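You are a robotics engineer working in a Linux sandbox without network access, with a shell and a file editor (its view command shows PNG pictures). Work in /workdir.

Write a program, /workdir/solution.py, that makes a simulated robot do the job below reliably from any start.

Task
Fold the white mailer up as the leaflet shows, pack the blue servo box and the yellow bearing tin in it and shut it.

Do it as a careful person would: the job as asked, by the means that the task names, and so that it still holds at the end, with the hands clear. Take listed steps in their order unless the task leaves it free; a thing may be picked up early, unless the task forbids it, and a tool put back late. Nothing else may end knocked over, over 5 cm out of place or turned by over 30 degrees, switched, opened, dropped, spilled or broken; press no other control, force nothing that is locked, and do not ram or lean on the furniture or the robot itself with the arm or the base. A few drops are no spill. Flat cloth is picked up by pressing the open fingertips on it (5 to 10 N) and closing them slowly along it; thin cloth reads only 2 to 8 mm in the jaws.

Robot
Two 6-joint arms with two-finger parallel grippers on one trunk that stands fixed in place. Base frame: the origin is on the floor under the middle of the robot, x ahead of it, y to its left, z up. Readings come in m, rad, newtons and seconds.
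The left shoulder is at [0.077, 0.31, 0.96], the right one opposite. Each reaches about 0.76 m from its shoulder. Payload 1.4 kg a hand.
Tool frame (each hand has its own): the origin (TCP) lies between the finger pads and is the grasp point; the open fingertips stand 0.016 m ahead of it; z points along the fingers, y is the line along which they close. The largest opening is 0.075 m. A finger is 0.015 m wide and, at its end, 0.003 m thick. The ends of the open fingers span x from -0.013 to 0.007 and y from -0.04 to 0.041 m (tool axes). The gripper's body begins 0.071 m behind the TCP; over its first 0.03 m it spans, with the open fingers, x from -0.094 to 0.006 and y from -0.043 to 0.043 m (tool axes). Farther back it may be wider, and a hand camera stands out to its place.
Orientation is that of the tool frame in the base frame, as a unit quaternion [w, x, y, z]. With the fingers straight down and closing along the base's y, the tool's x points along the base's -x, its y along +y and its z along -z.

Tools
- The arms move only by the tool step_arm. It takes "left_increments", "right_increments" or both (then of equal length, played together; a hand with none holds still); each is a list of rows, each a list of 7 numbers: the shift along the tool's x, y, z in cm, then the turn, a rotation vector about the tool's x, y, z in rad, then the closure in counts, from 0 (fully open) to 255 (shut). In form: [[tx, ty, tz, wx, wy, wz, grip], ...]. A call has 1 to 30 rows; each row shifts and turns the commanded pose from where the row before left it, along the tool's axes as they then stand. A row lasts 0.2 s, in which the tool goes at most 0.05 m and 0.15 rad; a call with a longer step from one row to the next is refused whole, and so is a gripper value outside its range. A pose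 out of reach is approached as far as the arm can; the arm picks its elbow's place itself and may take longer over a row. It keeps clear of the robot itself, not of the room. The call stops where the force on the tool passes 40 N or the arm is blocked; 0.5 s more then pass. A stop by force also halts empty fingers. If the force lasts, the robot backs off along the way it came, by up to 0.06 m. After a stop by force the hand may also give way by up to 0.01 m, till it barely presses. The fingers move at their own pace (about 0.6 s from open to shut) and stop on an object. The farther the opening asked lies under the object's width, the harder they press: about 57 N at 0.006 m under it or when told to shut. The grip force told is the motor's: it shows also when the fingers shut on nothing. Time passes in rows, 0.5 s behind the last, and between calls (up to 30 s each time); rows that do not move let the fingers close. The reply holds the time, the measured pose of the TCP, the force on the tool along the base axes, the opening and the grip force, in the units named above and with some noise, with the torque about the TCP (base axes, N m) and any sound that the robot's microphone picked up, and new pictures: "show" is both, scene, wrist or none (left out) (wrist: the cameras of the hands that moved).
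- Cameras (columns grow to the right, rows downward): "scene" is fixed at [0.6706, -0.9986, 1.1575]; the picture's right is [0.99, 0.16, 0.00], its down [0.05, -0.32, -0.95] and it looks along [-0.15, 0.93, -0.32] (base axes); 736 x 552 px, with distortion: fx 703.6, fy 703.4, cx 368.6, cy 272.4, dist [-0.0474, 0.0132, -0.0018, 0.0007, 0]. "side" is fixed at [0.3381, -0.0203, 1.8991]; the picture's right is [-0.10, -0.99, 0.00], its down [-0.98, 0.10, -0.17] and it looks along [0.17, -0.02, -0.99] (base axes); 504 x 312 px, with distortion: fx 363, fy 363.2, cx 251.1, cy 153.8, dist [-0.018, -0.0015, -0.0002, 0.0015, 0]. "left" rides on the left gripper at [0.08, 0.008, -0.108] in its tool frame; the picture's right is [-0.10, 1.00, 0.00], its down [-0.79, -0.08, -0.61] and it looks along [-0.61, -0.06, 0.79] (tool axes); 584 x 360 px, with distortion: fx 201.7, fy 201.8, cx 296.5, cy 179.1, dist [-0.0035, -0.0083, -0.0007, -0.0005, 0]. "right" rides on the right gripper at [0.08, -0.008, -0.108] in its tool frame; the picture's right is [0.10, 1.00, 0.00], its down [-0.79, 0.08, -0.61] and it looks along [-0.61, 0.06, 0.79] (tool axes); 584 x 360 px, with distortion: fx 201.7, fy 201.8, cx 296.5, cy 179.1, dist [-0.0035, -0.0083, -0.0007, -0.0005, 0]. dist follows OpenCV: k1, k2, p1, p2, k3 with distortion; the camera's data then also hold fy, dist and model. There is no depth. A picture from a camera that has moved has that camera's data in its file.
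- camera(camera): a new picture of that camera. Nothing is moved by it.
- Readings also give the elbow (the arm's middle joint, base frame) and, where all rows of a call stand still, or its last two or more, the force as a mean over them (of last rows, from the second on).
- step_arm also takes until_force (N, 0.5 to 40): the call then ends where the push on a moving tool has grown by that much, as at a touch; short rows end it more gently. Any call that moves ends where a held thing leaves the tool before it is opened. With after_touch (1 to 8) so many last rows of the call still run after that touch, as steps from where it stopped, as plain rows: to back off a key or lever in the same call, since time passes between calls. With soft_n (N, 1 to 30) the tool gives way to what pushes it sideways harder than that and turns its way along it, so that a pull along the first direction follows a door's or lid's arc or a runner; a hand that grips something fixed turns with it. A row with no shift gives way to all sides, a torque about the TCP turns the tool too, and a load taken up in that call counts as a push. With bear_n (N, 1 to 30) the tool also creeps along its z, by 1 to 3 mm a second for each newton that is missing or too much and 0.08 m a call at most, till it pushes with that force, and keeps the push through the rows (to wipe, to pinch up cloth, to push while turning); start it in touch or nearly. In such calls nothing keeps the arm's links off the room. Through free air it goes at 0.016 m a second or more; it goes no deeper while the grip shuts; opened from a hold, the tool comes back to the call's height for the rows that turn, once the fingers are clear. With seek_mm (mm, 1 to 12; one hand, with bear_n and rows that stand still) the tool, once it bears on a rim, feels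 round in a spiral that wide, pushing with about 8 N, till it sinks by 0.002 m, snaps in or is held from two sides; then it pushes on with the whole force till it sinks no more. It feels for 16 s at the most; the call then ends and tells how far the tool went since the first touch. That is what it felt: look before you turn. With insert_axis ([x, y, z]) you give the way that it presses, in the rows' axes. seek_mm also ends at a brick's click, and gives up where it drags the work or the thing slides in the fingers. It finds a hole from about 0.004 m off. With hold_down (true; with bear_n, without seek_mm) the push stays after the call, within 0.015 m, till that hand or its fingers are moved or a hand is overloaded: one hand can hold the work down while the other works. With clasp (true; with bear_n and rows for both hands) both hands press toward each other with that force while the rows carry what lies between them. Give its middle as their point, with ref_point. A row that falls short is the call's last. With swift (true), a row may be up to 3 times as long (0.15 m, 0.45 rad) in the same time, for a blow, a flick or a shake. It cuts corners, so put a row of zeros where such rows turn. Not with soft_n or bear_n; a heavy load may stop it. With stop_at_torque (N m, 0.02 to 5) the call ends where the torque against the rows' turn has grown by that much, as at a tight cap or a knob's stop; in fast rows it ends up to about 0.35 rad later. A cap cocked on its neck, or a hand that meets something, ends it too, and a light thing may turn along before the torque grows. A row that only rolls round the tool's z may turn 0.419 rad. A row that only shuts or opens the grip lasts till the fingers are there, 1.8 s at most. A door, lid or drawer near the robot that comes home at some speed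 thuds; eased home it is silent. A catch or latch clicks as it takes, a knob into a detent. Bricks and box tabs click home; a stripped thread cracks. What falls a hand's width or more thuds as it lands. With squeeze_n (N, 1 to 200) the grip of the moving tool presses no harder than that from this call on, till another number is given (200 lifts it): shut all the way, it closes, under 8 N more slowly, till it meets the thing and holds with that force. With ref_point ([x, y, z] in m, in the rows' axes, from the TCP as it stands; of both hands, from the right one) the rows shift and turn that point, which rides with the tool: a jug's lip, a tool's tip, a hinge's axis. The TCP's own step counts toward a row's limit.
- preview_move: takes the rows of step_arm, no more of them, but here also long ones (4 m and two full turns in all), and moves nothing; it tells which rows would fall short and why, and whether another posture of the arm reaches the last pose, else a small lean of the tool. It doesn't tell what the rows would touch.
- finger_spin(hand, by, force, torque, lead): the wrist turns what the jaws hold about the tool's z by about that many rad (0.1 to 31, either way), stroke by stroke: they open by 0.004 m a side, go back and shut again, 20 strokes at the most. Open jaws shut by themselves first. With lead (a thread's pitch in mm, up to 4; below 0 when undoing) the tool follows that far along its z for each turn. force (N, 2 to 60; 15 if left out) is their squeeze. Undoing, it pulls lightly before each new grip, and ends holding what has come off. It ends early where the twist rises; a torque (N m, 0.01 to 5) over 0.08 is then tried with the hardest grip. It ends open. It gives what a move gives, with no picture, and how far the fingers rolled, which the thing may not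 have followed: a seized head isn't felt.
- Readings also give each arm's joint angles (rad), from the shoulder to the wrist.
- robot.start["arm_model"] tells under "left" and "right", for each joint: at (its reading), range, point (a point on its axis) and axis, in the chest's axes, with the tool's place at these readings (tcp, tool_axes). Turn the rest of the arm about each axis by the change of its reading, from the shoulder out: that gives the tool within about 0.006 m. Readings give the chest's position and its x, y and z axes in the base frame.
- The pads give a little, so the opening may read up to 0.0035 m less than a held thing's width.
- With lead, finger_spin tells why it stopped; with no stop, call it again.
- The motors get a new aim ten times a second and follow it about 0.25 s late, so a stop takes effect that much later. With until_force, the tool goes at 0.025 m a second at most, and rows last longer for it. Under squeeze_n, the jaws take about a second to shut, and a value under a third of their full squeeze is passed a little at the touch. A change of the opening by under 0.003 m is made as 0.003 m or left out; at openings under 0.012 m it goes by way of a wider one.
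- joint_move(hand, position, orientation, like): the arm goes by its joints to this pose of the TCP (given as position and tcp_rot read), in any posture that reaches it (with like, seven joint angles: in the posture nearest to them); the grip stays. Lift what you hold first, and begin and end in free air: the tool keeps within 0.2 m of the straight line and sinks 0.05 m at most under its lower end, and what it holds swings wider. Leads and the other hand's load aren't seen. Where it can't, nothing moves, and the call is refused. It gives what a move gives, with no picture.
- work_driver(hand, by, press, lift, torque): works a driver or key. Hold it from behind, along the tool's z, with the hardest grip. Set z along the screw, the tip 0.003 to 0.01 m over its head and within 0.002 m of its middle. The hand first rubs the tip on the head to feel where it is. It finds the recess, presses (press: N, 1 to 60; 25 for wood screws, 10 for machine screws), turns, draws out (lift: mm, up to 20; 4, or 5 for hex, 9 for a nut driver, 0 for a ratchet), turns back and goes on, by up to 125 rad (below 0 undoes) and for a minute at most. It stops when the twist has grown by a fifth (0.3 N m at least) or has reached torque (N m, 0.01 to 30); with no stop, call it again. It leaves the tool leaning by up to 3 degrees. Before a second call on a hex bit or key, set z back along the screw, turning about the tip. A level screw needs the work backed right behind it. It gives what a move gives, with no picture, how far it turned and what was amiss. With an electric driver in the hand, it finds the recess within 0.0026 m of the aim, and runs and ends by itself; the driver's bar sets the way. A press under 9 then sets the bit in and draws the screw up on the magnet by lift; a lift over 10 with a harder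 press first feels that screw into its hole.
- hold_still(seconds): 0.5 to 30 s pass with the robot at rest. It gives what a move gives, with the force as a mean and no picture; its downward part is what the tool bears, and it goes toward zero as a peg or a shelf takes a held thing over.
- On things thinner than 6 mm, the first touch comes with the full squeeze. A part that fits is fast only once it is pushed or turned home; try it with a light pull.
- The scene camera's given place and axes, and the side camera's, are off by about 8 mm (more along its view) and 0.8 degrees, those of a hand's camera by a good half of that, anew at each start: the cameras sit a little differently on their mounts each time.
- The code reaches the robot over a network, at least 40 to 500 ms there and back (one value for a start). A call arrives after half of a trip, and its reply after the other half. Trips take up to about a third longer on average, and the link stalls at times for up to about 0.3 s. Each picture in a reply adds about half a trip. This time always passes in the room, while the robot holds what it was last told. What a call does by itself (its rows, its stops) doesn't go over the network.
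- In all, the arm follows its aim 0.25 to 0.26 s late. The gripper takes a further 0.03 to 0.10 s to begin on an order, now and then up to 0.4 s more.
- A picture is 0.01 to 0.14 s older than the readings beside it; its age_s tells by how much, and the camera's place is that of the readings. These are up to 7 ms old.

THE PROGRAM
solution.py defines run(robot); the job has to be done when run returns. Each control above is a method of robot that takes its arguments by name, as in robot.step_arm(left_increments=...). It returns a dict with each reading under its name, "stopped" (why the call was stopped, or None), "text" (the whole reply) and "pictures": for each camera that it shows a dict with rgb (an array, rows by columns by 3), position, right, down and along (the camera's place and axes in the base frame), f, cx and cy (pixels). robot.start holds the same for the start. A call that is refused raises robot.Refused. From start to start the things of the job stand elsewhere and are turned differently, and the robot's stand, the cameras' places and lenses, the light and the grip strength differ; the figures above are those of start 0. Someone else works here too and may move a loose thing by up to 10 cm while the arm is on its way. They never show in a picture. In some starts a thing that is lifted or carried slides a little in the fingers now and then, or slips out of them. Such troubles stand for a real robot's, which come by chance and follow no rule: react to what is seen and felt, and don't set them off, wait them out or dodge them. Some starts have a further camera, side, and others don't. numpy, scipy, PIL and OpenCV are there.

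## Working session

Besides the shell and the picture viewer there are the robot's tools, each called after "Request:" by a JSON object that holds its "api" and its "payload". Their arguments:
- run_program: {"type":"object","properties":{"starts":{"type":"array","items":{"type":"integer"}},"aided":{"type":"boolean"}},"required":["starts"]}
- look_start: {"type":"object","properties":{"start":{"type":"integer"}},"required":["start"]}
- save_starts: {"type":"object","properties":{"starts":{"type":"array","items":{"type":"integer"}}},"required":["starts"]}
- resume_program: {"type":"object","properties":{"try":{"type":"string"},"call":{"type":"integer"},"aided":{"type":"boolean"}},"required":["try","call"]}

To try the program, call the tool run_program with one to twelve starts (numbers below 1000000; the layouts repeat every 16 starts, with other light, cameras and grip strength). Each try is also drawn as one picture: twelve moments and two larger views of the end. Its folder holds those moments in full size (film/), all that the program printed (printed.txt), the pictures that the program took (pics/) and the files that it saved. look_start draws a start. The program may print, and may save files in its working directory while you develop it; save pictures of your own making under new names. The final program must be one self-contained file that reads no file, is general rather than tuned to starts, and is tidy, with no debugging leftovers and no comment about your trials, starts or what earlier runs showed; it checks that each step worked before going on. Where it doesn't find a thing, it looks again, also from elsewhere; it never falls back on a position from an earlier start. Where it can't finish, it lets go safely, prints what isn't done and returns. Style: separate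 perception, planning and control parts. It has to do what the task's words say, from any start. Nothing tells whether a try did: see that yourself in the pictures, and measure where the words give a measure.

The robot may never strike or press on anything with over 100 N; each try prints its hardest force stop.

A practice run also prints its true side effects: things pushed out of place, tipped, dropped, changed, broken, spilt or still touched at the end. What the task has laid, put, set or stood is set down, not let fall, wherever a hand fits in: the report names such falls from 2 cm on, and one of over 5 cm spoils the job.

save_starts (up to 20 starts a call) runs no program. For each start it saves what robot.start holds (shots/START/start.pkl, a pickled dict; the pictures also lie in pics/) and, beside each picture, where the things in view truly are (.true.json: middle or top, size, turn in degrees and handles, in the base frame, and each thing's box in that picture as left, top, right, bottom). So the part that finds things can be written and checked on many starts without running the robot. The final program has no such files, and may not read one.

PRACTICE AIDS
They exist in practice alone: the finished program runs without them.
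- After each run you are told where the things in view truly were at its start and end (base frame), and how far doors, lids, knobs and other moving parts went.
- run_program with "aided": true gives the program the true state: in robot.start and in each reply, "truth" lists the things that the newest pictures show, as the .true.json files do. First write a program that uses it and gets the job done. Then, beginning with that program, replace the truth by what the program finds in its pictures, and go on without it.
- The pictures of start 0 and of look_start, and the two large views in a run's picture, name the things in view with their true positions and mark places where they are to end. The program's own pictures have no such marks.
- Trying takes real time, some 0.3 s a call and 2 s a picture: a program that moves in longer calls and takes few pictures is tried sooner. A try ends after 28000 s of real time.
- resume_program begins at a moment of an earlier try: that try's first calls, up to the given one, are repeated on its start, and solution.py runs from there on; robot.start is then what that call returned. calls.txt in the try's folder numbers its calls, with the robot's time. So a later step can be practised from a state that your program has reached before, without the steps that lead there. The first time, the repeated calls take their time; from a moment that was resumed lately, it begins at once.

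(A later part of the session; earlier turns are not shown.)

```bash
cd /workdir; cat src/50_planning.py src/55_folds.py
```

```text
# ======================================================================================
# Planning
# ======================================================================================

class Way:
    """A point on a hand's way: its true pose, opening (m) and the push (N) it is to give.

    The step is the longest row (m) on the leg that leads there; rest is rows spent there.
    """

    FREE = 0.03

    def __init__(self, tool, opening=None, push=(0, 0, 0), step=FREE, rest=0):
        self.tool, self.opening, self.push = tool, opening, np.asarray(push, float)
        self.step, self.rest = step, rest


UP = np.array([0.0, 0.0, 1.0])
HAND_CORNERS = np.array([mm(x, y, z) for xs, ys, zs in (((105,), (-20, 20), (-96, -129)),
                                                        ((-94, 8), (-48, 48), (-54, -84)),
                                                        ((-74, -14), (-28, 28), (-120, -160, -200)))
                         for x in xs for y in ys for z in zs])
SHELF_X, SHELF_Z = 0.16, 0.905


def leaning(bearing, lean, roll=0):
    """Tool axes with the fingers leaning toward a bearing; unrolled, the camera trails (degrees)."""
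    return rot_z(rad(bearing)) @ rot_y(-rad(lean)) @ DOWN @ rot_z(rad(roll))


def tip_at(point, R):
    """The tool's pose with the middle of the fingertips at a point."""
    return pose(point - R @ TIP, R)


def tip_drop(R, opening=0.0):
    """How far the fingertips' lowest corner lies under their middle."""
    return 0.0063 * abs(R[2, 0]) + (0.004 + opening / 2) * abs(R[2, 1])


def ease(arm, tools):
    """How freely an arm takes these poses: from 1 on, clear of its joints' ends and the trunk."""
    worst = np.inf
    for tool in tools:
        tool = getattr(tool, "tool", tool)
        corners = apply(tool, HAND_CORNERS)
        body = np.maximum(corners[:, 0] - SHELF_X, corners[:, 2] - SHELF_Z).min()
        worst = min(worst, joint_room(arm.joints(tool)) / 0.08, body / 0.025)
        if worst < 0:
            break
    return worst


def first_free(arm, plans):
    """The first of these ways that the arm takes freely, else the freest; and its ease."""
    best = (None, -np.inf)
    for plan in plans:
        score = ease(arm, plan)
        if score > best[1]:
            best = (plan, score)
        if score >= 1:
            break
    return best


# Nooks in the flat blank's rim: a fingertip's place in them, the way out, how well they hold it.
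NOOKS = [(mm(side * x, y, 0), unit([side * out_x, out_y, 0]), cone) for side in (1, -1)
         for x, y, out_x, out_y, cone in ((154, 63, 1, 1, 70), (154, -63, 1, -1, 70),
                                          (110, 121, 1, 0.3, 65), (90, 227, 1, 0.8, 60))]
NOOKS.append((mm(0, -116, 0), unit([0, -1, 0]), 38))
CAGES = [(a, b) for a in NOOKS for b in NOOKS if a is not b
         and unit(a[0] - b[0]) @ a[1] > np.cos(rad(a[2])) and unit(b[0] - a[0]) @ b[1] > np.cos(rad(b[2]))]


def cage_way(start, end, nook, opposite, R):
    """A fingertip goes down into a nook of the blank, takes it along and leaves it."""
    blanks = [blend(start, end, t) for t in np.linspace(0, 1, 7)]
    spots = np.array([apply(T, nook[0]) for T in blanks]) + UP * tip_drop(R)
    inward = np.array([T[:3, :3] @ unit(opposite[0] - nook[0]) for T in blanks])
    onward = np.gradient(spots, axis=0)
    onward /= np.linalg.norm(onward, axis=1)[:, None] + 0.002
    beside = spots[0] + 0.015 * start[:3, :3] @ nook[1]
    leave = 0.007 * end[:3, :3] @ nook[1]

    def at(spot, push=(0, 0, 0), **pace):
        return Way(tip_at(spot, R), 0, push, **pace)

    return [at(beside + 0.06 * UP), at(beside + 0.025 * UP), at(beside, -2 * UP, step=0.008, rest=1),
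            at(spots[0], 2.6 * inward[0] - 2 * UP, step=0.006, rest=1),
            *[at(spots[k], inward[k] + 1.6 * onward[k] - 2 * UP, step=0.012) for k in range(7)],
            at(spots[-1], inward[-1] - 2 * UP, rest=1),
            at(spots[-1] + leave + 0.002 * UP, step=0.004),
            at(spots[-1] + 2 * leave + 0.06 * UP, step=0.02)]


def work_place(table, x, flat=False):
    """The mailer square before the robot, about x ahead: on the table, its lid short of what stands behind."""
    xs = np.arange(0.31, 0.44, 0.005)
    needs = [(-0.045, y) for y in (-0.09, 0.09)] + [(0.28, y) for y in (-0.07, 0, 0.07) if flat]
    crowded = sum(np.maximum(0.012 - table.room(np.column_stack([xs + dx, 0 * xs + y])), 0) for dx, y in needs)
    return on_table(xs[np.argmin(10 * crowded + abs(xs - x))], 0, rad(-90))


def sweeps_clear(table, start, end):
    """Whether the blank's far rim meets nothing on its way."""
    rims = np.array([apply(blend(start, end, t), RIM) for t in np.linspace(0, 1, 6)])
    rooms = np.where(rims[..., 0] > 0.5, table.room(rims), 1).min(1)
    return rooms[1:].min() >= min(rooms[0], 0.004) - 0.004


def plan_slide(arms, blank, goal, table):
    """Ways for both hands that slide the blank as far toward a goal as one stroke can; and where it ends."""
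    turn = gap(blank, goal)[1]
    parts = np.array([1, 0.7, 0.5, 0.3, 0.15]) * min(1, rad(65) / (turn + 1e-9))
    ends = [pose(mm(-nearer, 0, 0)) @ blend(blank, goal, part) for part in parts for nearer in (0, 20, 45)]
    for end in sorted(ends, key=lambda end: not sweeps_clear(table, blank, end)):
        choices = []
        for cage in CAGES:
            spots = np.array([apply(blend(blank, end, t), [nook[0] for nook in cage]) for t in (0, 0.5, 1)])
            if table.room(spots).min() < 0.02 or (spots[:, 0, 1] - spots[:, 1, 1]).min() < 0.14:
                continue
            ways, cost = {}, sum(70 - nook[2] for nook in cage) / 200 + 0.05 * unit(cage[0][1] + cage[1][1] + UP)[1]**2
            for hand, nook, opposite, spot in zip(HANDS, cage, cage[::-1], spots[1]):
                bearing = deg(np.arctan2(*(spot - arm_root(hand))[1::-1]))
                ways[hand], score = first_free(arms[hand], (
                    cage_way(blank, end, nook, opposite, leaning(bearing, lean, roll * SIDE[hand]))
                    for lean in (0, 7, 14, 20) for roll in (0, 45, -45, 80, -80)))
                cost += 1 + ways[hand][0].tool[2, 2] if score >= 1 else np.inf
            choices.append((cost, ways))
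        if choices and min(cost for cost, _ in choices) < np.inf:
            return min(choices, key=lambda choice: choice[0])[1], end
    raise Unfinished("sliding the blank into reach")


class Layout:
    """A frame on the mailer in which ways are laid out, in mm, degrees and newtons.

    Ways are written for the left hand and the mailer's left side; the right hand takes
    their mirror image.
    """

    def __init__(self, mailer, hand, frame=np.eye(4)):
        self.mailer, self.hand, self.frame = mailer, hand, frame

    def angle(self, crease):
        return self.mailer.angles[crease if crease in PANELS else f"{self.hand} {crease}"]

    def crease(self, name):
        walls = {wall: self.angle(wall) for wall in ("front wall", "back wall")}
        return crease_frame(name if name in PANELS else f"left {name}", walls)

    def within(self, frame):
        return Layout(self.mailer, self.hand, self.frame @ frame)

    def way(self, tip, R, gap=0, push=(0, 0, 0), step=12, rest=0):
        flip = -SIDE[self.hand]
        frame = self.mailer.place @ np.diag([flip, 1, 1, 1]) @ self.frame
        tool = frame @ tip_at(mm(*tip), R) @ np.diag([1, flip, 1, 1])
        return Way(tool, gap / 1000, frame[:3, :3] @ push, step / 1000, rest)

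    def behind(self, crease, along, radius, angle, off, R, push=0, inward=0, sideways=0, **pace):
        """Shut fingertips behind a flap that stands at an angle, pushing it on round its crease."""
        frame, turn = self.crease(crease), rot_x(rad(angle))
        tip = 1000 * apply(frame, mm(along, 0, 1.5) + turn @ mm(0, radius, -off))
        return self.way(tip, R, 0, frame[:3, :3] @ turn @ [sideways, -inward, push], **pace)


FREE = 1000 * Way.FREE


def polar(radius, angle):
    return radius * np.array([np.cos(rad(angle)), np.sin(rad(angle))])


def seconds(time):
    """The rows that a rest of this length takes."""
    return int(5 * time)


def raised(way, height, **pace):
    return Way(pose(mm(0, 0, height)) @ way.tool, way.opening, **pace)


def withdrawn(way, distance, **pace):
    return Way(way.tool @ pose(mm(0, 0, -distance)), way.opening, **pace)


def ready_way(at):
    """Beside the mailer and above its walls, with the hand's camera on it."""
    return at.way((-190, -25, 140), leaning(0, 42, -90), step=FREE, rest=2)


def hold_way(at, x, y, R, force):
    """A shut hand comes down on a flat panel and presses it to the table; and its way off."""
    def tip(height, push=0, y=y, **pace):
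        return at.way((x, y, 3 + height + 1000 * tip_drop(R)), R, push=(0, 0, -push), **pace)

    return ([tip(95, y=-25, step=FREE), tip(25, step=25), tip(0, 1, step=8), tip(0, force, rest=1)],
            [tip(0, 1), tip(12, step=8), tip(95, y=-25, step=25)])


HOLDS = {"beside the lid's swing": (-70, -5, leaning(30, 38, 84), 14),
         "on the side flap": (-145, -20, leaning(8, 33, -90), 15),
         "behind the front wall's swing": (-35, 20, leaning(15, 35, 25), 18),
         "on the floor": (-35, 10, leaning(15, 30, 25), 18)}

# The flaps that are bent up first, so that a finger gets under them: the crease that the
# inner finger stays behind, the place along it, and how far the flap reaches out from it.
SCORES = {"inner wall": ("wall top", 0, 65.5), "front wall": ("front wall", 50, 60), "lid wing": ("lid wing", 178, 50.5)}


def score_way(at, flap, tilt, flip):
    """One finger holds the blank down behind a crease while the other takes the flap's edge up."""
    crease, along, width = SCORES[flap]
    at = at.within(at.crease(crease))
    R = rot_y(rad(tilt)) @ rot_z(np.pi * flip) @ DOWN
    wide, low, edge = min(width + 9.5, 75), 6.3 * abs(R[2, 0]), width - 6

    def outer(y, z, turn, push=(0, 0), **pace):
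        turn = rot_x(rad(turn))
        return at.way([along, y, z] + turn @ [0, -wide / 2, low], turn @ R, wide, (0, *push), **pace)

    def inner(turn, gap, press, z=0, **pace):
        turn = rot_x(rad(turn))
        tip = [along, edge - wide - 4, 3 + z] + turn @ [0, wide / 2 + 4, low]
        return at.way(tip, turn @ R, gap, (0, 0, -press), **pace)

    return [outer(width + 10, 60, -8, step=FREE), outer(width + 10, 25, -8, step=25),
            outer(width + 10, 0, -8, (0, -1.5), step=8, rest=2), outer(edge, 0, -8, (-1.2, -1.2), step=4, rest=3),
            outer(edge, 0, -2.3, (-0.5, -3), step=4), inner(-1.5, wide, 18, rest=2), inner(-1.5, width - 20, 18, rest=7),
            *[inner(turn, width - 20, 18, step=7) for turn in (3, 7, 12)], inner(48, width - 20, 18, rest=seconds(3)),
            inner(48, 75, 3, step=20, rest=2), inner(48, 75, 0, z=30, step=20), inner(24, 75, 0, z=70, step=FREE)]


def plan_score(arm, at, flap):
    """The way to bend a flap up with the hand as upright as its reach allows."""
    tilts = sorted(range(-45, 46, 5), key=abs)
    return first_free(arm, (score_way(at, flap, tilt, flip) for tilt in tilts for flip in (0, 1)))[0]


def behind_lid(at, angle, along=-60, off=8, lean=60, push=1.2, **more):
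    R = leaning(10 - 10 * min(angle / 60, 1), lean, -85)
    return at.behind("back wall", along, 124, angle, off, R, push, **more)


def lid_lift_way(at):
    """A finger slips under the raised wing and on under the lid, and tips lid and back wall up."""
    R = leaning(10, 52, -85)
    return [at.way((-190, 120, 120), R, step=FREE), at.way((-165, 180, 70), R, step=FREE),
            at.way((-160, 180, 30), R, step=20), at.way((-155, 180, 10), R, step=8, rest=3),
            at.way((-102, 180, 10), R, push=(1, 0, 0), step=8),
            behind_lid(at, 12, -98, 0, 56, sideways=1), behind_lid(at, 30, -96, 0, 65, sideways=1),
            behind_lid(at, 46, -96, 0, 68, sideways=1, rest=seconds(2.5)),
            behind_lid(at, 25, -100, 0, 65, 0), behind_lid(at, 7, -105, 0, 58, 0),
            behind_lid(at, 7, -65, 0, 58, 0, sideways=0.5),
            behind_lid(at, 20, off=6, lean=68), behind_lid(at, 45, lean=70), behind_lid(at, 70, lean=65),
            behind_lid(at, 90), behind_lid(at, 108, rest=seconds(2.5)),
            *lid_leave_way(at, (90, 70, 48))]


def lid_leave_way(at, angles):
    return [*[behind_lid(at, angle, push=0, step=25) for angle in angles],
            behind_lid(at, angles[-1], -170, push=0, step=25)]


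def back_wall_way(at):
    """The back wall is led over by the lid, then pressed well past upright, as it springs back."""
    start = min(at.angle("back wall") - 12, 70)

    def on_wall(angle, radius, push, inward=0, **pace):
        along, *slant = (np.interp(radius, (47, 70, 90, 105), values) for values in
                         ((-30, -40, -50, -55), (-25, -18, -10, -5), (33, 40, 48, 54), (10, -17, -45, -65)))
        return at.behind("back wall", along, radius, angle, 7, leaning(*slant), push, inward, **pace)

    return [behind_lid(at, start, -170, push=0, step=FREE), behind_lid(at, start, push=0, step=25),
            *[behind_lid(at, angle) for angle in (70, 90, 110, 125)], behind_lid(at, 138, rest=2),
            on_wall(138, 105, 1.3, 0.8), on_wall(138, 90, 1.5, 1), on_wall(138, 70, 2, 1.3),
            on_wall(138, 47, 3, 1.8, rest=2), on_wall(146, 47, 8), on_wall(153, 47, 14, rest=seconds(4)),
            on_wall(140, 47, 3), on_wall(135, 70, 1, -0.5), on_wall(132, 105, 0.8, -0.5),
            *lid_leave_way(at, (125, 105, 85, 70))]


def front_wall_way(at):
    """The front wall is pushed well past upright, as it springs back."""
    R, now = leaning(28, 42, 20), at.angle("front wall")

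    def on_wall(angle, radius, off, push=0, **pace):
        return at.behind("front wall", 40, radius, angle, off, R, push, **pace)

    under = [on_wall(12, 74, 8, rest=2), on_wall(23, 55, 14, 0.5)] if now < 45 else [on_wall(now - 22, 54, 12)]
    rise = [on_wall(angle, radius, off, push) for angle, radius, off, push in (
        (38, 52, 13, 1.5), (55, 50, 10, 2), (75, 49, 7, 2.3), (95, 48, 7, 2.4), (115, 48, 7, 2.4),
        (132, 47, 7, 2.4), (146, 47, 7, 8)) if angle > now - 10]
    back = [on_wall(angle, 49, 7, step=25) for angle in (110, 80, 66)]
    return [raised(under[0], 85), raised(under[0], 20, step=0.025), *under, *rise,
            on_wall(153, 47, 7, 14, rest=seconds(3.5)), on_wall(138, 48, 7, 2), *back,
            raised(back[-1], 65, step=0.025)]


def ear_way(at, ear):
    """An ear is pushed round toward its wall, as it springs back."""
    def on_ear(angle, push=0, **pace):
        if ear == "front ear":
            return at.behind(ear, -92, 40, angle, 8, leaning(np.interp(angle, (0, 100), (20, 0)), 40), push, **pace)
        R = leaning(np.interp(angle, (0, 40, 70, 100), (0, 25, 40, 45)), np.interp(angle, (40, 125), (50, 58)), -88)
        return at.behind(ear, 92, 42, angle, 8, R, push, **pace)

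    first = at.angle(ear) - 24
    angles = np.linspace(first, 152, int((152 - first) / 25) + 2)
    sweep = [on_ear(angle, np.interp(angle, (first, first + 20, 125, 152), (0, 0.7, 0.8, 2.5))) for angle in angles]
    sweep[-1].rest = seconds(2.5)
    back = [on_ear(angle, step=25) for angle in (110, 65)]
    if ear == "front ear":
        return [raised(sweep[0], 65), *sweep, *back, raised(back[-1], 60, step=0.025)]
    outward = at.way((-1, 0, 0), DOWN).tool[:3, 3] - at.way((0, 0, 0), DOWN).tool[:3, 3]
    beside = Way(pose(45 * outward) @ sweep[0].tool, 0, step=0.025)
    return [at.way((-170, 0, 95), leaning(0, 45, -60), step=FREE), raised(beside, 30), beside, *sweep, *back,
            at.way((-170, -5, 95), leaning(20, 45, -70), step=25)]


def side_jaws(at, middle, lean, gap, push=(0, 0), along=-19, tilt=24, step=8, rest=0):
    """Jaws that close across a side wall; places are (outward, upward) from its lowest crease."""
    R = rot_x(rad(-lean)) @ rot_y(rad(-tilt)) @ DOWN
    return at.within(at.crease("outer wall")).way((along, *middle), R, gap, (0, *push), step, rest)


def upper_finger(at, tip, lean, gap, push=(0, 0), **more):
    return side_jaws(at, tip + polar(gap / 2, -lean), lean, gap, push, **more)


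def ridge(outer):
    """The outer wall's upper crease at this angle of the wall."""
    return polar(59, outer) + [0, 1.5]


def side_lift_way(at):
    """A finger slips under the raised inner wall and bends the outer wall's crease."""
    return [side_jaws(at, (145, 70), 50, 0, tilt=0, step=FREE), side_jaws(at, (142, 28), 50, 0, tilt=0, step=25),
            side_jaws(at, (138, 9), 50, 0, tilt=0), side_jaws(at, (105, 9), 50, 0, (-0.5, 0), tilt=0),
            *[side_jaws(at, polar(103, angle) + [0, 1.5], 55, 0, polar(0.8, angle + 90), tilt=angle / 4, step=15)
              for angle in (20, 40)],
            upper_finger(at, polar(100, 60), 55, 15, polar(0.8, 150), tilt=13),
            upper_finger(at, polar(100, 85), 55, 35, polar(0.8, 170), tilt=18, rest=4),
            upper_finger(at, polar(100, 60), 55, 30, step=20), upper_finger(at, polar(88, 40), 55, 20, step=20),
            upper_finger(at, polar(150, 35), 45, 10, step=20)]


def ridge_crease_way(at):
    """The jaws take the inner wall at its root and bend the crease above the outer wall.

    Returns the way to the grip, the bending, and the way off.
    """
    def jaws(middle, lean, gap, press=0, **pace):
        return side_jaws(at, middle, lean, gap, (0, -press), along=-36, tilt=17, **pace)

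    def astride(outer, bearing, depth, gap, **pace):
        return jaws(ridge(outer) - polar(depth, bearing), 90 - bearing, gap, **pace)

    outer = at.angle("outer wall")
    return ([astride(outer, outer + 22, -78, 40, step=FREE), astride(outer, outer + 22, 9, 40, step=12, rest=2),
             jaws((55, 19), 25, 32), jaws((57, 8), 16, 24, 2), jaws((57, 6), 16, 24, 6, rest=3),
             jaws((57, 4), 16, 0, 8, rest=6)],
            [jaws((57, 4), 2, 0, 6, rest=1), jaws((57, 4), -12, 0, 6, rest=seconds(2))],
            [astride(8, 103, -3, 35, rest=2), side_jaws(at, (66, 100), 5, 35, along=-45, step=20)])


def round_side(at, angles, low, high, push=(0, 0), room=(0, 0), **pace):
    """One finger behind the outer wall, low mm up it, and one behind the inner wall, high mm up it."""
    outer, top, inner = np.cumsum(angles)
    below = polar(low, outer) + [0, 1.5] + polar(2 + room[0], outer - 90)
    above = ridge(outer) + polar(6.9, top) + polar(high, inner) + polar(2 + room[1], inner - 90)
    span = below - above
    return upper_finger(at, above, min(deg(np.arctan2(-span[1], span[0])), 57), min(np.hypot(*span), 72), push, **pace)


def side_raise_way(at):
    """The outer wall goes up, with the inner wall leaning in from its top."""
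    outer = np.clip(at.angle("outer wall") + 3, 22, 70)
    start = round_side(at, (outer, 58, 10), 50, 45, room=(10, 15), step=20, rest=1)
    return [withdrawn(start, 50), start,
            *[round_side(at, (angle, 58, 12), low, high, (-push, 0), (0, room)) for angle, low, high, push, room in (
                (35, 46, 42, 0.3, 0), (50, 42, 42, 0.5, 2), (65, 42, 45, 0.8, 6), (80, 42, 45, 1, 8)) if angle > outer + 5]]


def side_roll_way(at):
    """The inner wall is rolled over the ears and down."""
    return [round_side(at, (90, 60, 12), 42, 45, (-2, 0), (0, 8), rest=2),
            round_side(at, (90, 75, 22), 42, 45, (-2, -0.5), rest=2), round_side(at, (90, 80, 40), 38, 42, (-2, -1), rest=2),
            round_side(at, (90, 80, 62), 28, 45, (-1, -1), rest=2), round_side(at, (90, 78, 78), 14, 48, (0, -1), rest=2),
            side_jaws(at, (-8, 12), 0, 28, (0, -1), rest=1)]


def side_lock_strokes(at):
    """The double wall is squeezed flat, then stroked down in a light grip till its tabs click home."""
    def jaws(z, gap, press=0, **pace):
        return side_jaws(at, (-3.5, z), 0, gap, (0, -press), **pace)

    return [([jaws(12, 0, 1, rest=7)], 200), ([jaws(12, 15, rest=1), jaws(26, 15, rest=2)], 200),
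            ([jaws(26, 0, rest=9)], 7), ([jaws(18, 0, 5, step=4), jaws(10, 0, 8, step=4, rest=2)], 7)]


def side_leave_way(at, **slant):
    return [side_jaws(at, (-3.5, 23), 0, 45, rest=3, **slant), side_jaws(at, (-8, 95), 0, 45, step=20, **slant)]


def side_hold_way(at):
    """A hand grips a finished side wall and presses it to the table; and its way off."""
    def jaws(z, gap, press=0, **pace):
        return side_jaws(at, (-3.5, z), 0, gap, (0, -press), tilt=38, **pace)

    return ([jaws(95, 45, step=FREE), jaws(25, 45, step=12), jaws(25, 0, rest=3), jaws(25, 0, 12)],
            side_leave_way(at, tilt=38))

def ear_hold_way(at):
    """The open jaws press on a side's two ears and draw them together, which sets the walls upright.

    Returns the way on, the drawing together, and the way off.
    """
    def jaws(z, gap, press=0, **pace):
        return at.way((-96, 0, z), leaning(0, 38, 180), gap, (0, 0, -press), **pace)

    return ([jaws(130, 72, step=FREE), jaws(85, 72, step=25), jaws(63, 72, 1, step=8), jaws(62, 72, 6, rest=1)],
            [jaws(z, gap, 12, rest=1) for z, gap in ((61, 60), (57, 48), (52, 36), (49, 24))],
            [jaws(56, 44, 2, rest=1), jaws(81, 60, step=10), jaws(130, 60, step=25)])


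def on_lid(at, angle=0):
    """A frame on the lid's hinge, with z up the lid and y out of its back."""
    return at.within(pose(mm(0, 56.5, 60.5), rot_x(rad(angle))))


def lid_jaws(at, x, y, gap, push=(0, 0, 0), **pace):
    """Jaws that close across the upright lid from its side: the front finger x mm out from the wing's crease."""
    return on_lid(at).way((-87.3 - x, y + gap / 2, 60), leaning(0, 60, 180), gap, push, **pace)


def lid_hold_way(at):
    """A hand grips the upright lid over its wing; and its way off."""
    return ([lid_jaws(at, 110, -22, 44, step=FREE), lid_jaws(at, -25, -22, 44, step=15), lid_jaws(at, -25, 0, 0, rest=4)],
            [lid_jaws(at, -25, -30, 44, rest=2), lid_jaws(at, 40, -30, 44, step=20), lid_jaws(at, 100, -20, 44, step=FREE)])


def tuck_crease_way(at):
    """The jaws take the tuck flap from the side and bend it forward."""
    def jaws(angle, x, gap, radius=14, step=15, rest=0):
        frame = on_lid(at).within(pose(mm(0, 0, 109.8), rot_x(rad(angle))))
        return frame.way((-x, 0, radius), leaning(0, 60, 0), gap, step=step, rest=rest)

    return [jaws(0, 190, 40, 40, FREE), jaws(0, 110, 40, 30, 20), jaws(0, 52, 40), jaws(0, 52, 0, rest=5),
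            jaws(25, 52, 0), jaws(50, 52, 0), jaws(75, 52, 0, rest=4), jaws(45, 52, 0), jaws(42, 52, 30, rest=2),
            jaws(42, 120, 30, 40, 20), jaws(30, 180, 30, 40, FREE)]


def wing_way(at):
    """The front finger folds a wing against the lid, where the jaws then hold it; and the way off."""
    return ([lid_jaws(at, 100, 22, 16, step=FREE), lid_jaws(at, 38, 22, 16, rest=1),
             lid_jaws(at, 38, 0, 20, (0, -2, 0)), lid_jaws(at, 30, -18, 34, (0, -2, 0)),
             lid_jaws(at, 12, -32, 44, (1.5, -1, 0), rest=2), lid_jaws(at, -10, -36, 48), lid_jaws(at, -28, -30, 42, rest=2),
             lid_jaws(at, -42, -20, 30), lid_jaws(at, -42, -3, 0, rest=seconds(2))],
            [lid_jaws(at, -42, -30, 36), lid_jaws(at, -30, -62, 75, rest=1), lid_jaws(at, 30, -62, 75, step=20),
             lid_jaws(at, 100, -50, 75, step=FREE)])


def over_lid(slant):
    return rot_x(rad(slant)) @ rot_y(rad(-60)) @ DOWN


def wedge(at, lid, tuck, press=0, forward=0, x=52, radius=31, slant=-28, extra=0, **pace):
    """One finger behind the lid and one on the tuck flap, over the crease between them."""
    on_tuck = [0, 109.8] + polar(radius, 90 + tuck) + polar(1.5, tuck)
    across = polar(1, slant)
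    gap = max((1.5 - on_tuck[0]) / across[0], 16) + extra
    way = on_lid(at, lid).way((-x, *(on_tuck + across * gap / 2)), over_lid(slant), gap, (0, -forward, 0), **pace)
    way.push -= press * UP
    return way


def tuck_way(at):
    """The jaws come down over the lid's top and fold the tuck flap in between them."""
    return [at.way((-200, 30, 170), leaning(0, 40, -90), step=FREE),
            wedge(at, 0, -5, x=150, radius=36, slant=-10, extra=8, step=FREE),
            wedge(at, 0, -5, radius=36, slant=-10, extra=8, rest=2),
            wedge(at, 0, 45, 1, 1, extra=6, rest=2), wedge(at, 0, 70, 3, 1, extra=6, rest=2),
            wedge(at, 0, 90, 4, extra=6, rest=2), wedge(at, 0, 110, 5, rest=2)]


def lid_press(at, lid, slant, gap, press=0, x=52, height=0, **pace):
    """The rear finger on the lid's back, with the other one clear of the front wall."""
    finger = 1000 * apply(on_lid(at, lid).frame, mm(-x, 4, 82)) + [0, 0, height]
    return at.way(finger - [0, *polar(gap / 2, slant)], over_lid(slant), gap, (0, 0, -press), **pace)


def shut_way(at):
    """The lid swings down with the tuck flap held in, and is pressed home."""
    return [*[wedge(at, lid, 113, press, forward, rest=2) for lid, press, forward in (
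                (8, 7, 1.5), (16, 5, 1), (28, 3, 0.5), (40, 2, 0.3), (52, 1.5, 0), (60, 1.3, 0), (68, 1.3, 0))],
            *[lid_press(at, *values, rest=2) for values in (
                (70, 20, 40, 1.5), (72, 5, 55, 1.5), (80, 3, 55, 2), (90, 3, 55, 3), (90, 3, 55, 8))],
            lid_press(at, 90, 3, 55, height=20), lid_press(at, 90, 3, 55, x=100, height=70, step=FREE)]


def grasp_for(thing, lean):
    """The tool's pose in a thing's frame when it holds the thing across its width."""
    R = leaning(0, lean)
    return tip_at(mm(thing.grip + 11 * R[0, 2], 0, 4 + 6 * R[0, 2]), R)


def pick_way(grip):
    """Down to a thing with open jaws, and the grip."""
    low = Way(grip, OPENING, step=0.01, rest=1)
    return [raised(low, 105), raised(low, 38, step=0.025)], [low, Way(grip, 0, rest=6)]


def plan_pick(arm, thing, place, leans):
    """The grasp that the arm takes most freely: (the tool's pose, its lean), or None."""
    for lean in leans:
        grips = [place @ pose(R=rot_z(rad(turn))) @ grasp_for(thing, lean) for turn in thing.turns]
        scores = [ease(arm, sum(pick_way(grip), [])) for grip in grips]
        if max(scores) >= 0.6:
            return grips[int(np.argmax(scores))], lean
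    return None


def parking(arm, thing, place, mailer, table):
    """Where a thing should lie while the mailer is folded; None if it may stay."""
    side = np.sign(place[1, 3])
    if abs(place[1, 3]) > 0.395 and plan_pick(arm, thing, place, [PACKING_LEAN]):
        return None
    x, y = (v.ravel() for v in np.meshgrid(np.arange(0.34, 0.52, 0.01), side * np.arange(0.36, 0.49, 0.01)))
    spots = np.column_stack([x, y, np.full(len(x), TABLE_Z)])
    to_blank = np.linalg.norm(spots[:, None] - apply(mailer.place, RIM), axis=2).min(1)
    crowded = np.maximum(0.06 - table.room(spots), 0) + np.maximum(0.07 - to_blank, 0)
    cost = 20 * crowded + 5 * np.maximum(0.42 - abs(y), 0) + np.linalg.norm(spots - place[:3, 3], axis=1)
    spot = spots[cost.argmin()]
    return on_table(*spot[:2], np.arctan2(*(spot - arm_root(arm.hand))[1::-1]))


def put_way(thing, grip, height):
    """Down from a height till the thing stands; and the way off with the jaws loosened."""
    low, loose = Way(grip, 0, -2 * UP, step=0.006, rest=1), Way(grip, thing.size[1] + 0.009, rest=3)
    down = [raised(low, height, step=0.02), *([raised(low, 18, step=0.015)] if height > 30 else []), low]
    return down, [loose, withdrawn(raised(loose, 3), 75, step=0.015)]


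def shift_ways(thing, grip, goal):
    """A held thing is carried just over the table to another place; and the way off."""
    down, off = put_way(thing, goal, 15)
    return [raised(Way(grip, 0), 15, step=0.01), *down], off


def pack_ways(mailer, hand, thing, grip):
    """A held thing is carried low up to the mailer, over its front corner and in; and the way off."""
    def over(x, y, height=0, opening=0, **pace):
        place = mailer.place @ pose(mm(x, y, 3 + height), rot_z(np.pi / 2))
        return Way(place @ grasp_for(thing, PACKING_LEAN), opening, **pace)

    (x, y), beside = thing.slot, 190 * SIDE[hand]
    down, off = put_way(thing, over(x, y).tool, 76)
    return ([raised(Way(grip, 0), 22, step=0.012), over(beside, y - 35, 20), over(beside, y - 35, 82, step=0.025),
             over(x, y - 35, 80, step=0.025), *down],
            [*off, over(x, y - 50, 92, off[0].opening)])


PACKING_LEAN = 32
```

```bash
cd /workdir; cat src/60_control.py src/70_survey.py
```

```text
# ======================================================================================
# Control
# ======================================================================================

def read_pose(reply, hand):
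    w, x, y, z = reply[f"{hand}_tcp_rot"]
    return pose(reply[f"{hand}_position"], Rotation.from_quat([x, y, z, w]).as_matrix())


class Hands:
    """Moves both hands in true poses, making up for the joints' errors and friction."""

    ROWS_PER_CALL = 30

    def __init__(self, robot):
        self.robot, self.reply = robot, robot.start
        self.cameras = list(robot.start["pictures"])
        self.arms, self.command, self.goal, self.aim, self.heading = {}, {}, {}, {}, {}
        for hand in HANDS:
            tool = read_pose(self.reply, hand)
            seat = inverse(tool) @ View(robot.start["pictures"][hand]).pose
            self.arms[hand] = ArmModel(hand, seat)
            self.command[hand] = tool
            self.goal[hand] = Way(tool, self.reply[f"{hand}_gripper_width"])
            self.aim[hand], self.heading[hand] = self.joints(hand), np.zeros(6)
        self.friction = {hand: JOINT_FRICTION.copy() for hand in HANDS}
        self.fixed, self.clicks = {}, 0

    def joints(self, hand):
        return backward(hand, read_pose(self.reply, hand))

    def tool(self, hand):
        """Where the hand truly is."""
        q = self.joints(hand)
        flex = JOINT_FLEX * joint_load(hand, q, self.goal[hand].push)
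        return self.arms[hand].tool(q - flex, self.heading[hand])

    def width(self, hand):
        return self.reply[f"{hand}_gripper_width"]

    def grips(self, hand, width, slack):
        """Whether the jaws press on something about this wide."""
        return abs(self.width(hand) - width) < slack and self.reply[f"{hand}_gripper_force"] > 3

    def recalibrated(self):
        """Restate the hands' goals after their models have changed."""
        for hand in HANDS:
            self.goal[hand].tool = self.arms[hand].tool(self.aim[hand], self.heading[hand])

    def look(self, camera):
        view = View(self.robot.camera(camera=camera)["pictures"][camera])
        if camera in HANDS:
            view.pose = self.tool(camera) @ self.arms[camera].camera_in_tool()
        elif camera in self.fixed:
            view.pose = self.fixed[camera]
        return view

    def _rows(self, hand, way):
        """The increments that take the command to one point of a way."""
        arm = self.arms[hand]
        q = arm.joints(way.tool, self.heading[hand])
        self.heading[hand] = np.clip(self.heading[hand] + (q - self.aim[hand]) / 0.002, -1, 1)
        self.aim[hand], self.goal[hand] = q, way
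        lead = self.friction[hand] * self.heading[hand]
        lead += joint_load(hand, q, way.push) * (1 / JOINT_STIFFNESS + JOINT_FLEX)
        return self._row_to(hand, q + lead)

    def _row_to(self, hand, q):
        target = forward(hand, np.clip(q, JOINT_LOW + 0.003, JOINT_HIGH - 0.003))
        step = inverse(self.command[hand]) @ target
        shift, turn = step[:3, 3], rot_log(step[:3, :3])
        part = min(1, 0.048 / (np.linalg.norm(shift) + 1e-9), 0.145 / (np.linalg.norm(turn) + 1e-9))
        self.command[hand] = self.command[hand] @ nudge(part * np.concatenate([shift, turn]))
        closure = int(round(255 * np.clip(1 - self.goal[hand].opening / OPENING, 0, 1)))
        return [*map(float, 100 * part * shift), *map(float, part * turn), closure]

    def _send(self, rows, **options):
        self.reply = self.robot.step_arm(**{f"{h}_increments": r for h, r in rows.items()}, **options)
        self.clicks += sum(heard.count("click") for heard in re.findall(r"heard:.*", self.reply["text"]))
        if self.reply["stopped"] or "out of reach" in self.reply["text"]:
            for hand in HANDS if self.reply["stopped"] else rows:
                self.command[hand] = read_pose(self.reply, hand)
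                self.aim[hand], self.heading[hand] = self.joints(hand), np.zeros(6)
                self.goal[hand] = Way(self.tool(hand), self.goal[hand].opening)
            return False
        return True

    def move(self, ways, squeeze=None, carrying=False):
        """Take the hands along their ways together: {hand: a pose, a Way or a list of them}.

        Unless a hand is carrying something, it goes on when card slips from between its fingers.
        """
        ways = {h: [w if isinstance(w, Way) else Way(w) for w in (v if isinstance(v, list) else [v])]
                for h, v in ways.items()}
        dense = self._fill_in(ways) if ways else {}
        for hand, way in dense.items():
            for point in way:
                wanted, point.tool = point.tool, self.arms[hand].within_reach(point.tool)
                if gap(wanted, point.tool)[1] > rad(14):
                    raise Hindered(f"the {hand} hand cannot reach its way")
        options = {"squeeze_n": squeeze} if squeeze else {}
        while left := len(next(iter(dense.values()), ())):
            done, resting = min(left, self.ROWS_PER_CALL), dict(self.goal)
            rows = {hand: [self._rows(hand, point) for point in way[:done]] for hand, way in dense.items()}
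            if not self._send(rows, **options):
                slip = re.search(r"row (\d+).*left the tool", self.reply["text"])
                if carrying or not slip:
                    raise Hindered(self.reply["stopped"] or "a pose was out of reach")
                done = int(slip[1])
                dense = {hand: dense[hand] + dense[hand][-1:] if hand in dense else [resting[hand]] * (left + 1)
                         for hand in HANDS}
            dense, options = {hand: way[done:] for hand, way in dense.items()}, {}

    def _fill_in(self, ways):
        """The ways with one point for each row."""
        dense = {hand: [self.goal[hand]] for hand in ways}
        for k in range(max(map(len, ways.values()))):
            legs = {h: (dense[h][-1], v[k] if k < len(v) else dense[h][-1]) for h, v in ways.items()}
            paths = {hand: self._path(hand, *leg) for hand, leg in legs.items()}
            count = max(self._row_count(paths[hand], *leg) for hand, leg in legs.items())
            rest = max(v[k].rest for v in ways.values() if k < len(v))
            for hand, (a, b) in legs.items():
                opening = a.opening if b.opening is None else b.opening
                dense[hand] += [Way(paths[hand](t), opening, a.push + t * (b.push - a.push))
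                                for t in [*(np.arange(1, count + 1) / count)] + [1] * rest]
        return {hand: way[1:] for hand, way in dense.items()}

    def _path(self, hand, a, b):
        """The poses along a leg: straight where it is slow, else evenly by the joints."""
        if b.step < Way.FREE:
            return lambda t: blend(a.tool, b.tool, t)
        first, last = backward(hand, a.tool), backward(hand, b.tool)
        return lambda t: b.tool if t == 1 else forward(hand, first + t * (last - first))

    @staticmethod
    def _row_count(path, a, b):
        tools = [path(t) for t in np.linspace(0, 1, 5)]
        shift, turn = 4 * np.max([gap(*pair) for pair in zip(tools, tools[1:])], 0)
        rows = max(shift / b.step, turn / min(0.125, 6 * b.step), np.linalg.norm(b.push - a.push) / 6)
        return max(1, int(np.ceil(rows - 1e-3)))


def park_pose(hand):
    return pose((0.25, -0.40 * SIDE[hand], 0.96), DOWN)


def survey_poses(hand, blank, count, start):
    """Varied poses from which a hand's camera sees the blank, each reachable from the last."""
    chance = np.random.default_rng(0)
    middle = apply(blank, mm(0, 30, 0))
    poses, last = [], start
    for _ in range(20000):
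        p = middle + [chance.uniform(-0.13, 0.08), chance.uniform(-0.13, 0.13), chance.uniform(0.06, 0.16)]
        bearing = np.arctan2(*(p - arm_root(hand))[1::-1])
        lean, swing = chance.uniform(-45, 20), chance.uniform(-45, 45)
        roll = chance.uniform(20, 95) * (-1)**len(poses)
        tool = pose(p, rot_z(bearing) @ rot_y(rad(lean)) @ rot_x(rad(swing)) @ rot_z(rad(roll)) @ DOWN)
        eye, sight = apply(tool, mm(80, 0, -108)), tool[:3, :3] @ [-0.45, 0, 0.89]
        spot = eye + sight * (TABLE_Z - eye[2]) / min(sight[2], -0.1)
        low = apply(tool, [mm(-95, -70, -55), mm(-95, 70, -55), mm(100, 0, -110)])[:, 2].min()
        if sight[2] > -0.7 or np.linalg.norm(spot - middle) > 0.08 or low < TABLE_Z + 0.06 or p[0] > 0.52:
            continue
        if all(joint_room(backward(hand, blend(last, tool, t))) > 0.08 for t in np.linspace(0.1, 1, 10)):
            poses.append(tool)
            last = tool
            if len(poses) == count:
                break
    return poses


def sight_blank(hands):
    """The flat blank's rough place, and the room's cameras' pictures and sightings of it."""
    views = {name: hands.look(name) for name in hands.cameras if name not in HANDS}
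    blank, match = search_blank(views.values())
    if match < 0.2:
        blank, match = search_blank([*views.values(), *map(hands.look, HANDS)])
    if match < 0.2:
        raise Unfinished("finding the flat mailer")
    sightings = {name: Sighting(view, search_blank([view], blank)[0]) for name, view in views.items()}
    return blank, views, {name: seen for name, seen in sightings.items() if seen.count}


def has_moved(views, before, after):
    """Whether the blank lies elsewhere in the pictures of the room's cameras."""
    shifts = [np.linalg.norm(views[name].project(RIM, before[name].camera) - views[name].project(RIM, after[name].camera), axis=1).mean()
              for name in before if name in after]
    return max(shifts, default=0) > 1.2


def look_round(hands, hand, blank):
    """Pictures of the blank from many poses of one hand, with the joints' readings and headings."""
    shots, lags = [], []
    hover = pose((0.33, -0.2 * SIDE[hand], 0.9), DOWN)
    hands.move({hand: hover})
    for tool in survey_poses(hand, blank, 8, hover):
        hands.move({hand: Way(tool, rest=1)})
        shots.append((hands.look(hand), hands.joints(hand), hands.heading[hand].copy()))
        lags.append((backward(hand, hands.command[hand]) - hands.joints(hand)) * hands.heading[hand])
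    hands.friction[hand] = (np.median(lags, 0) + JOINT_FRICTION) / 2
    hands.move({hand: [hover, park_pose(hand)]})
    return shots


def survey(hands):
    """Find the flat blank and learn from it where hands and cameras truly are.

    Returns the blank's place and all the pictures taken, with their true poses.
    """
    hands.move({hand: Way(park_pose(hand), OPENING) for hand in HANDS})
    blank, views, sightings = sight_blank(hands)
    places, records, fingertips, shots = [blank], [], {}, {}
    for hand in HANDS:
        for _ in range(3):
            shots[hand], before = look_round(hands, hand, places[-1]), sightings
            blank, views, sightings = sight_blank(hands)
            if not has_moved(views, before, sightings):
                break
            places.append(blank)
        for view, q, heading in shots[hand]:
            seen = Sighting(view, search_blank([view], places[-1])[0])
            if seen.count:
                records.append((hand, q, heading, seen, len(places) - 1))
        pixels = find_fingertips([view for view, *_ in shots[hand]], hands.arms[hand].seat)
        if pixels is not None:
            fingertips[hand] = (shots[hand][0][0], pixels)
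    places, misfits = calibrate(hands.arms, records, fingertips, places)
    note("misfits", np.round(misfits, 1), len(places), list(fingertips), {k: v.count for k, v in sightings.items()})
    hands.recalibrated()
    for name, seen in sightings.items():
        hands.fixed[name] = views[name].pose = places[-1] @ seen.camera
    for hand, arm in hands.arms.items():
        for view, q, heading in shots[hand]:
            view.pose = arm.tool(q, heading) @ arm.camera_in_tool()
    pictures = [view for hand in HANDS for view, *_ in shots[hand]] + [views[name] for name in sightings]
    return places[-1], pictures + [hands.look(hand) for hand in HANDS]
```

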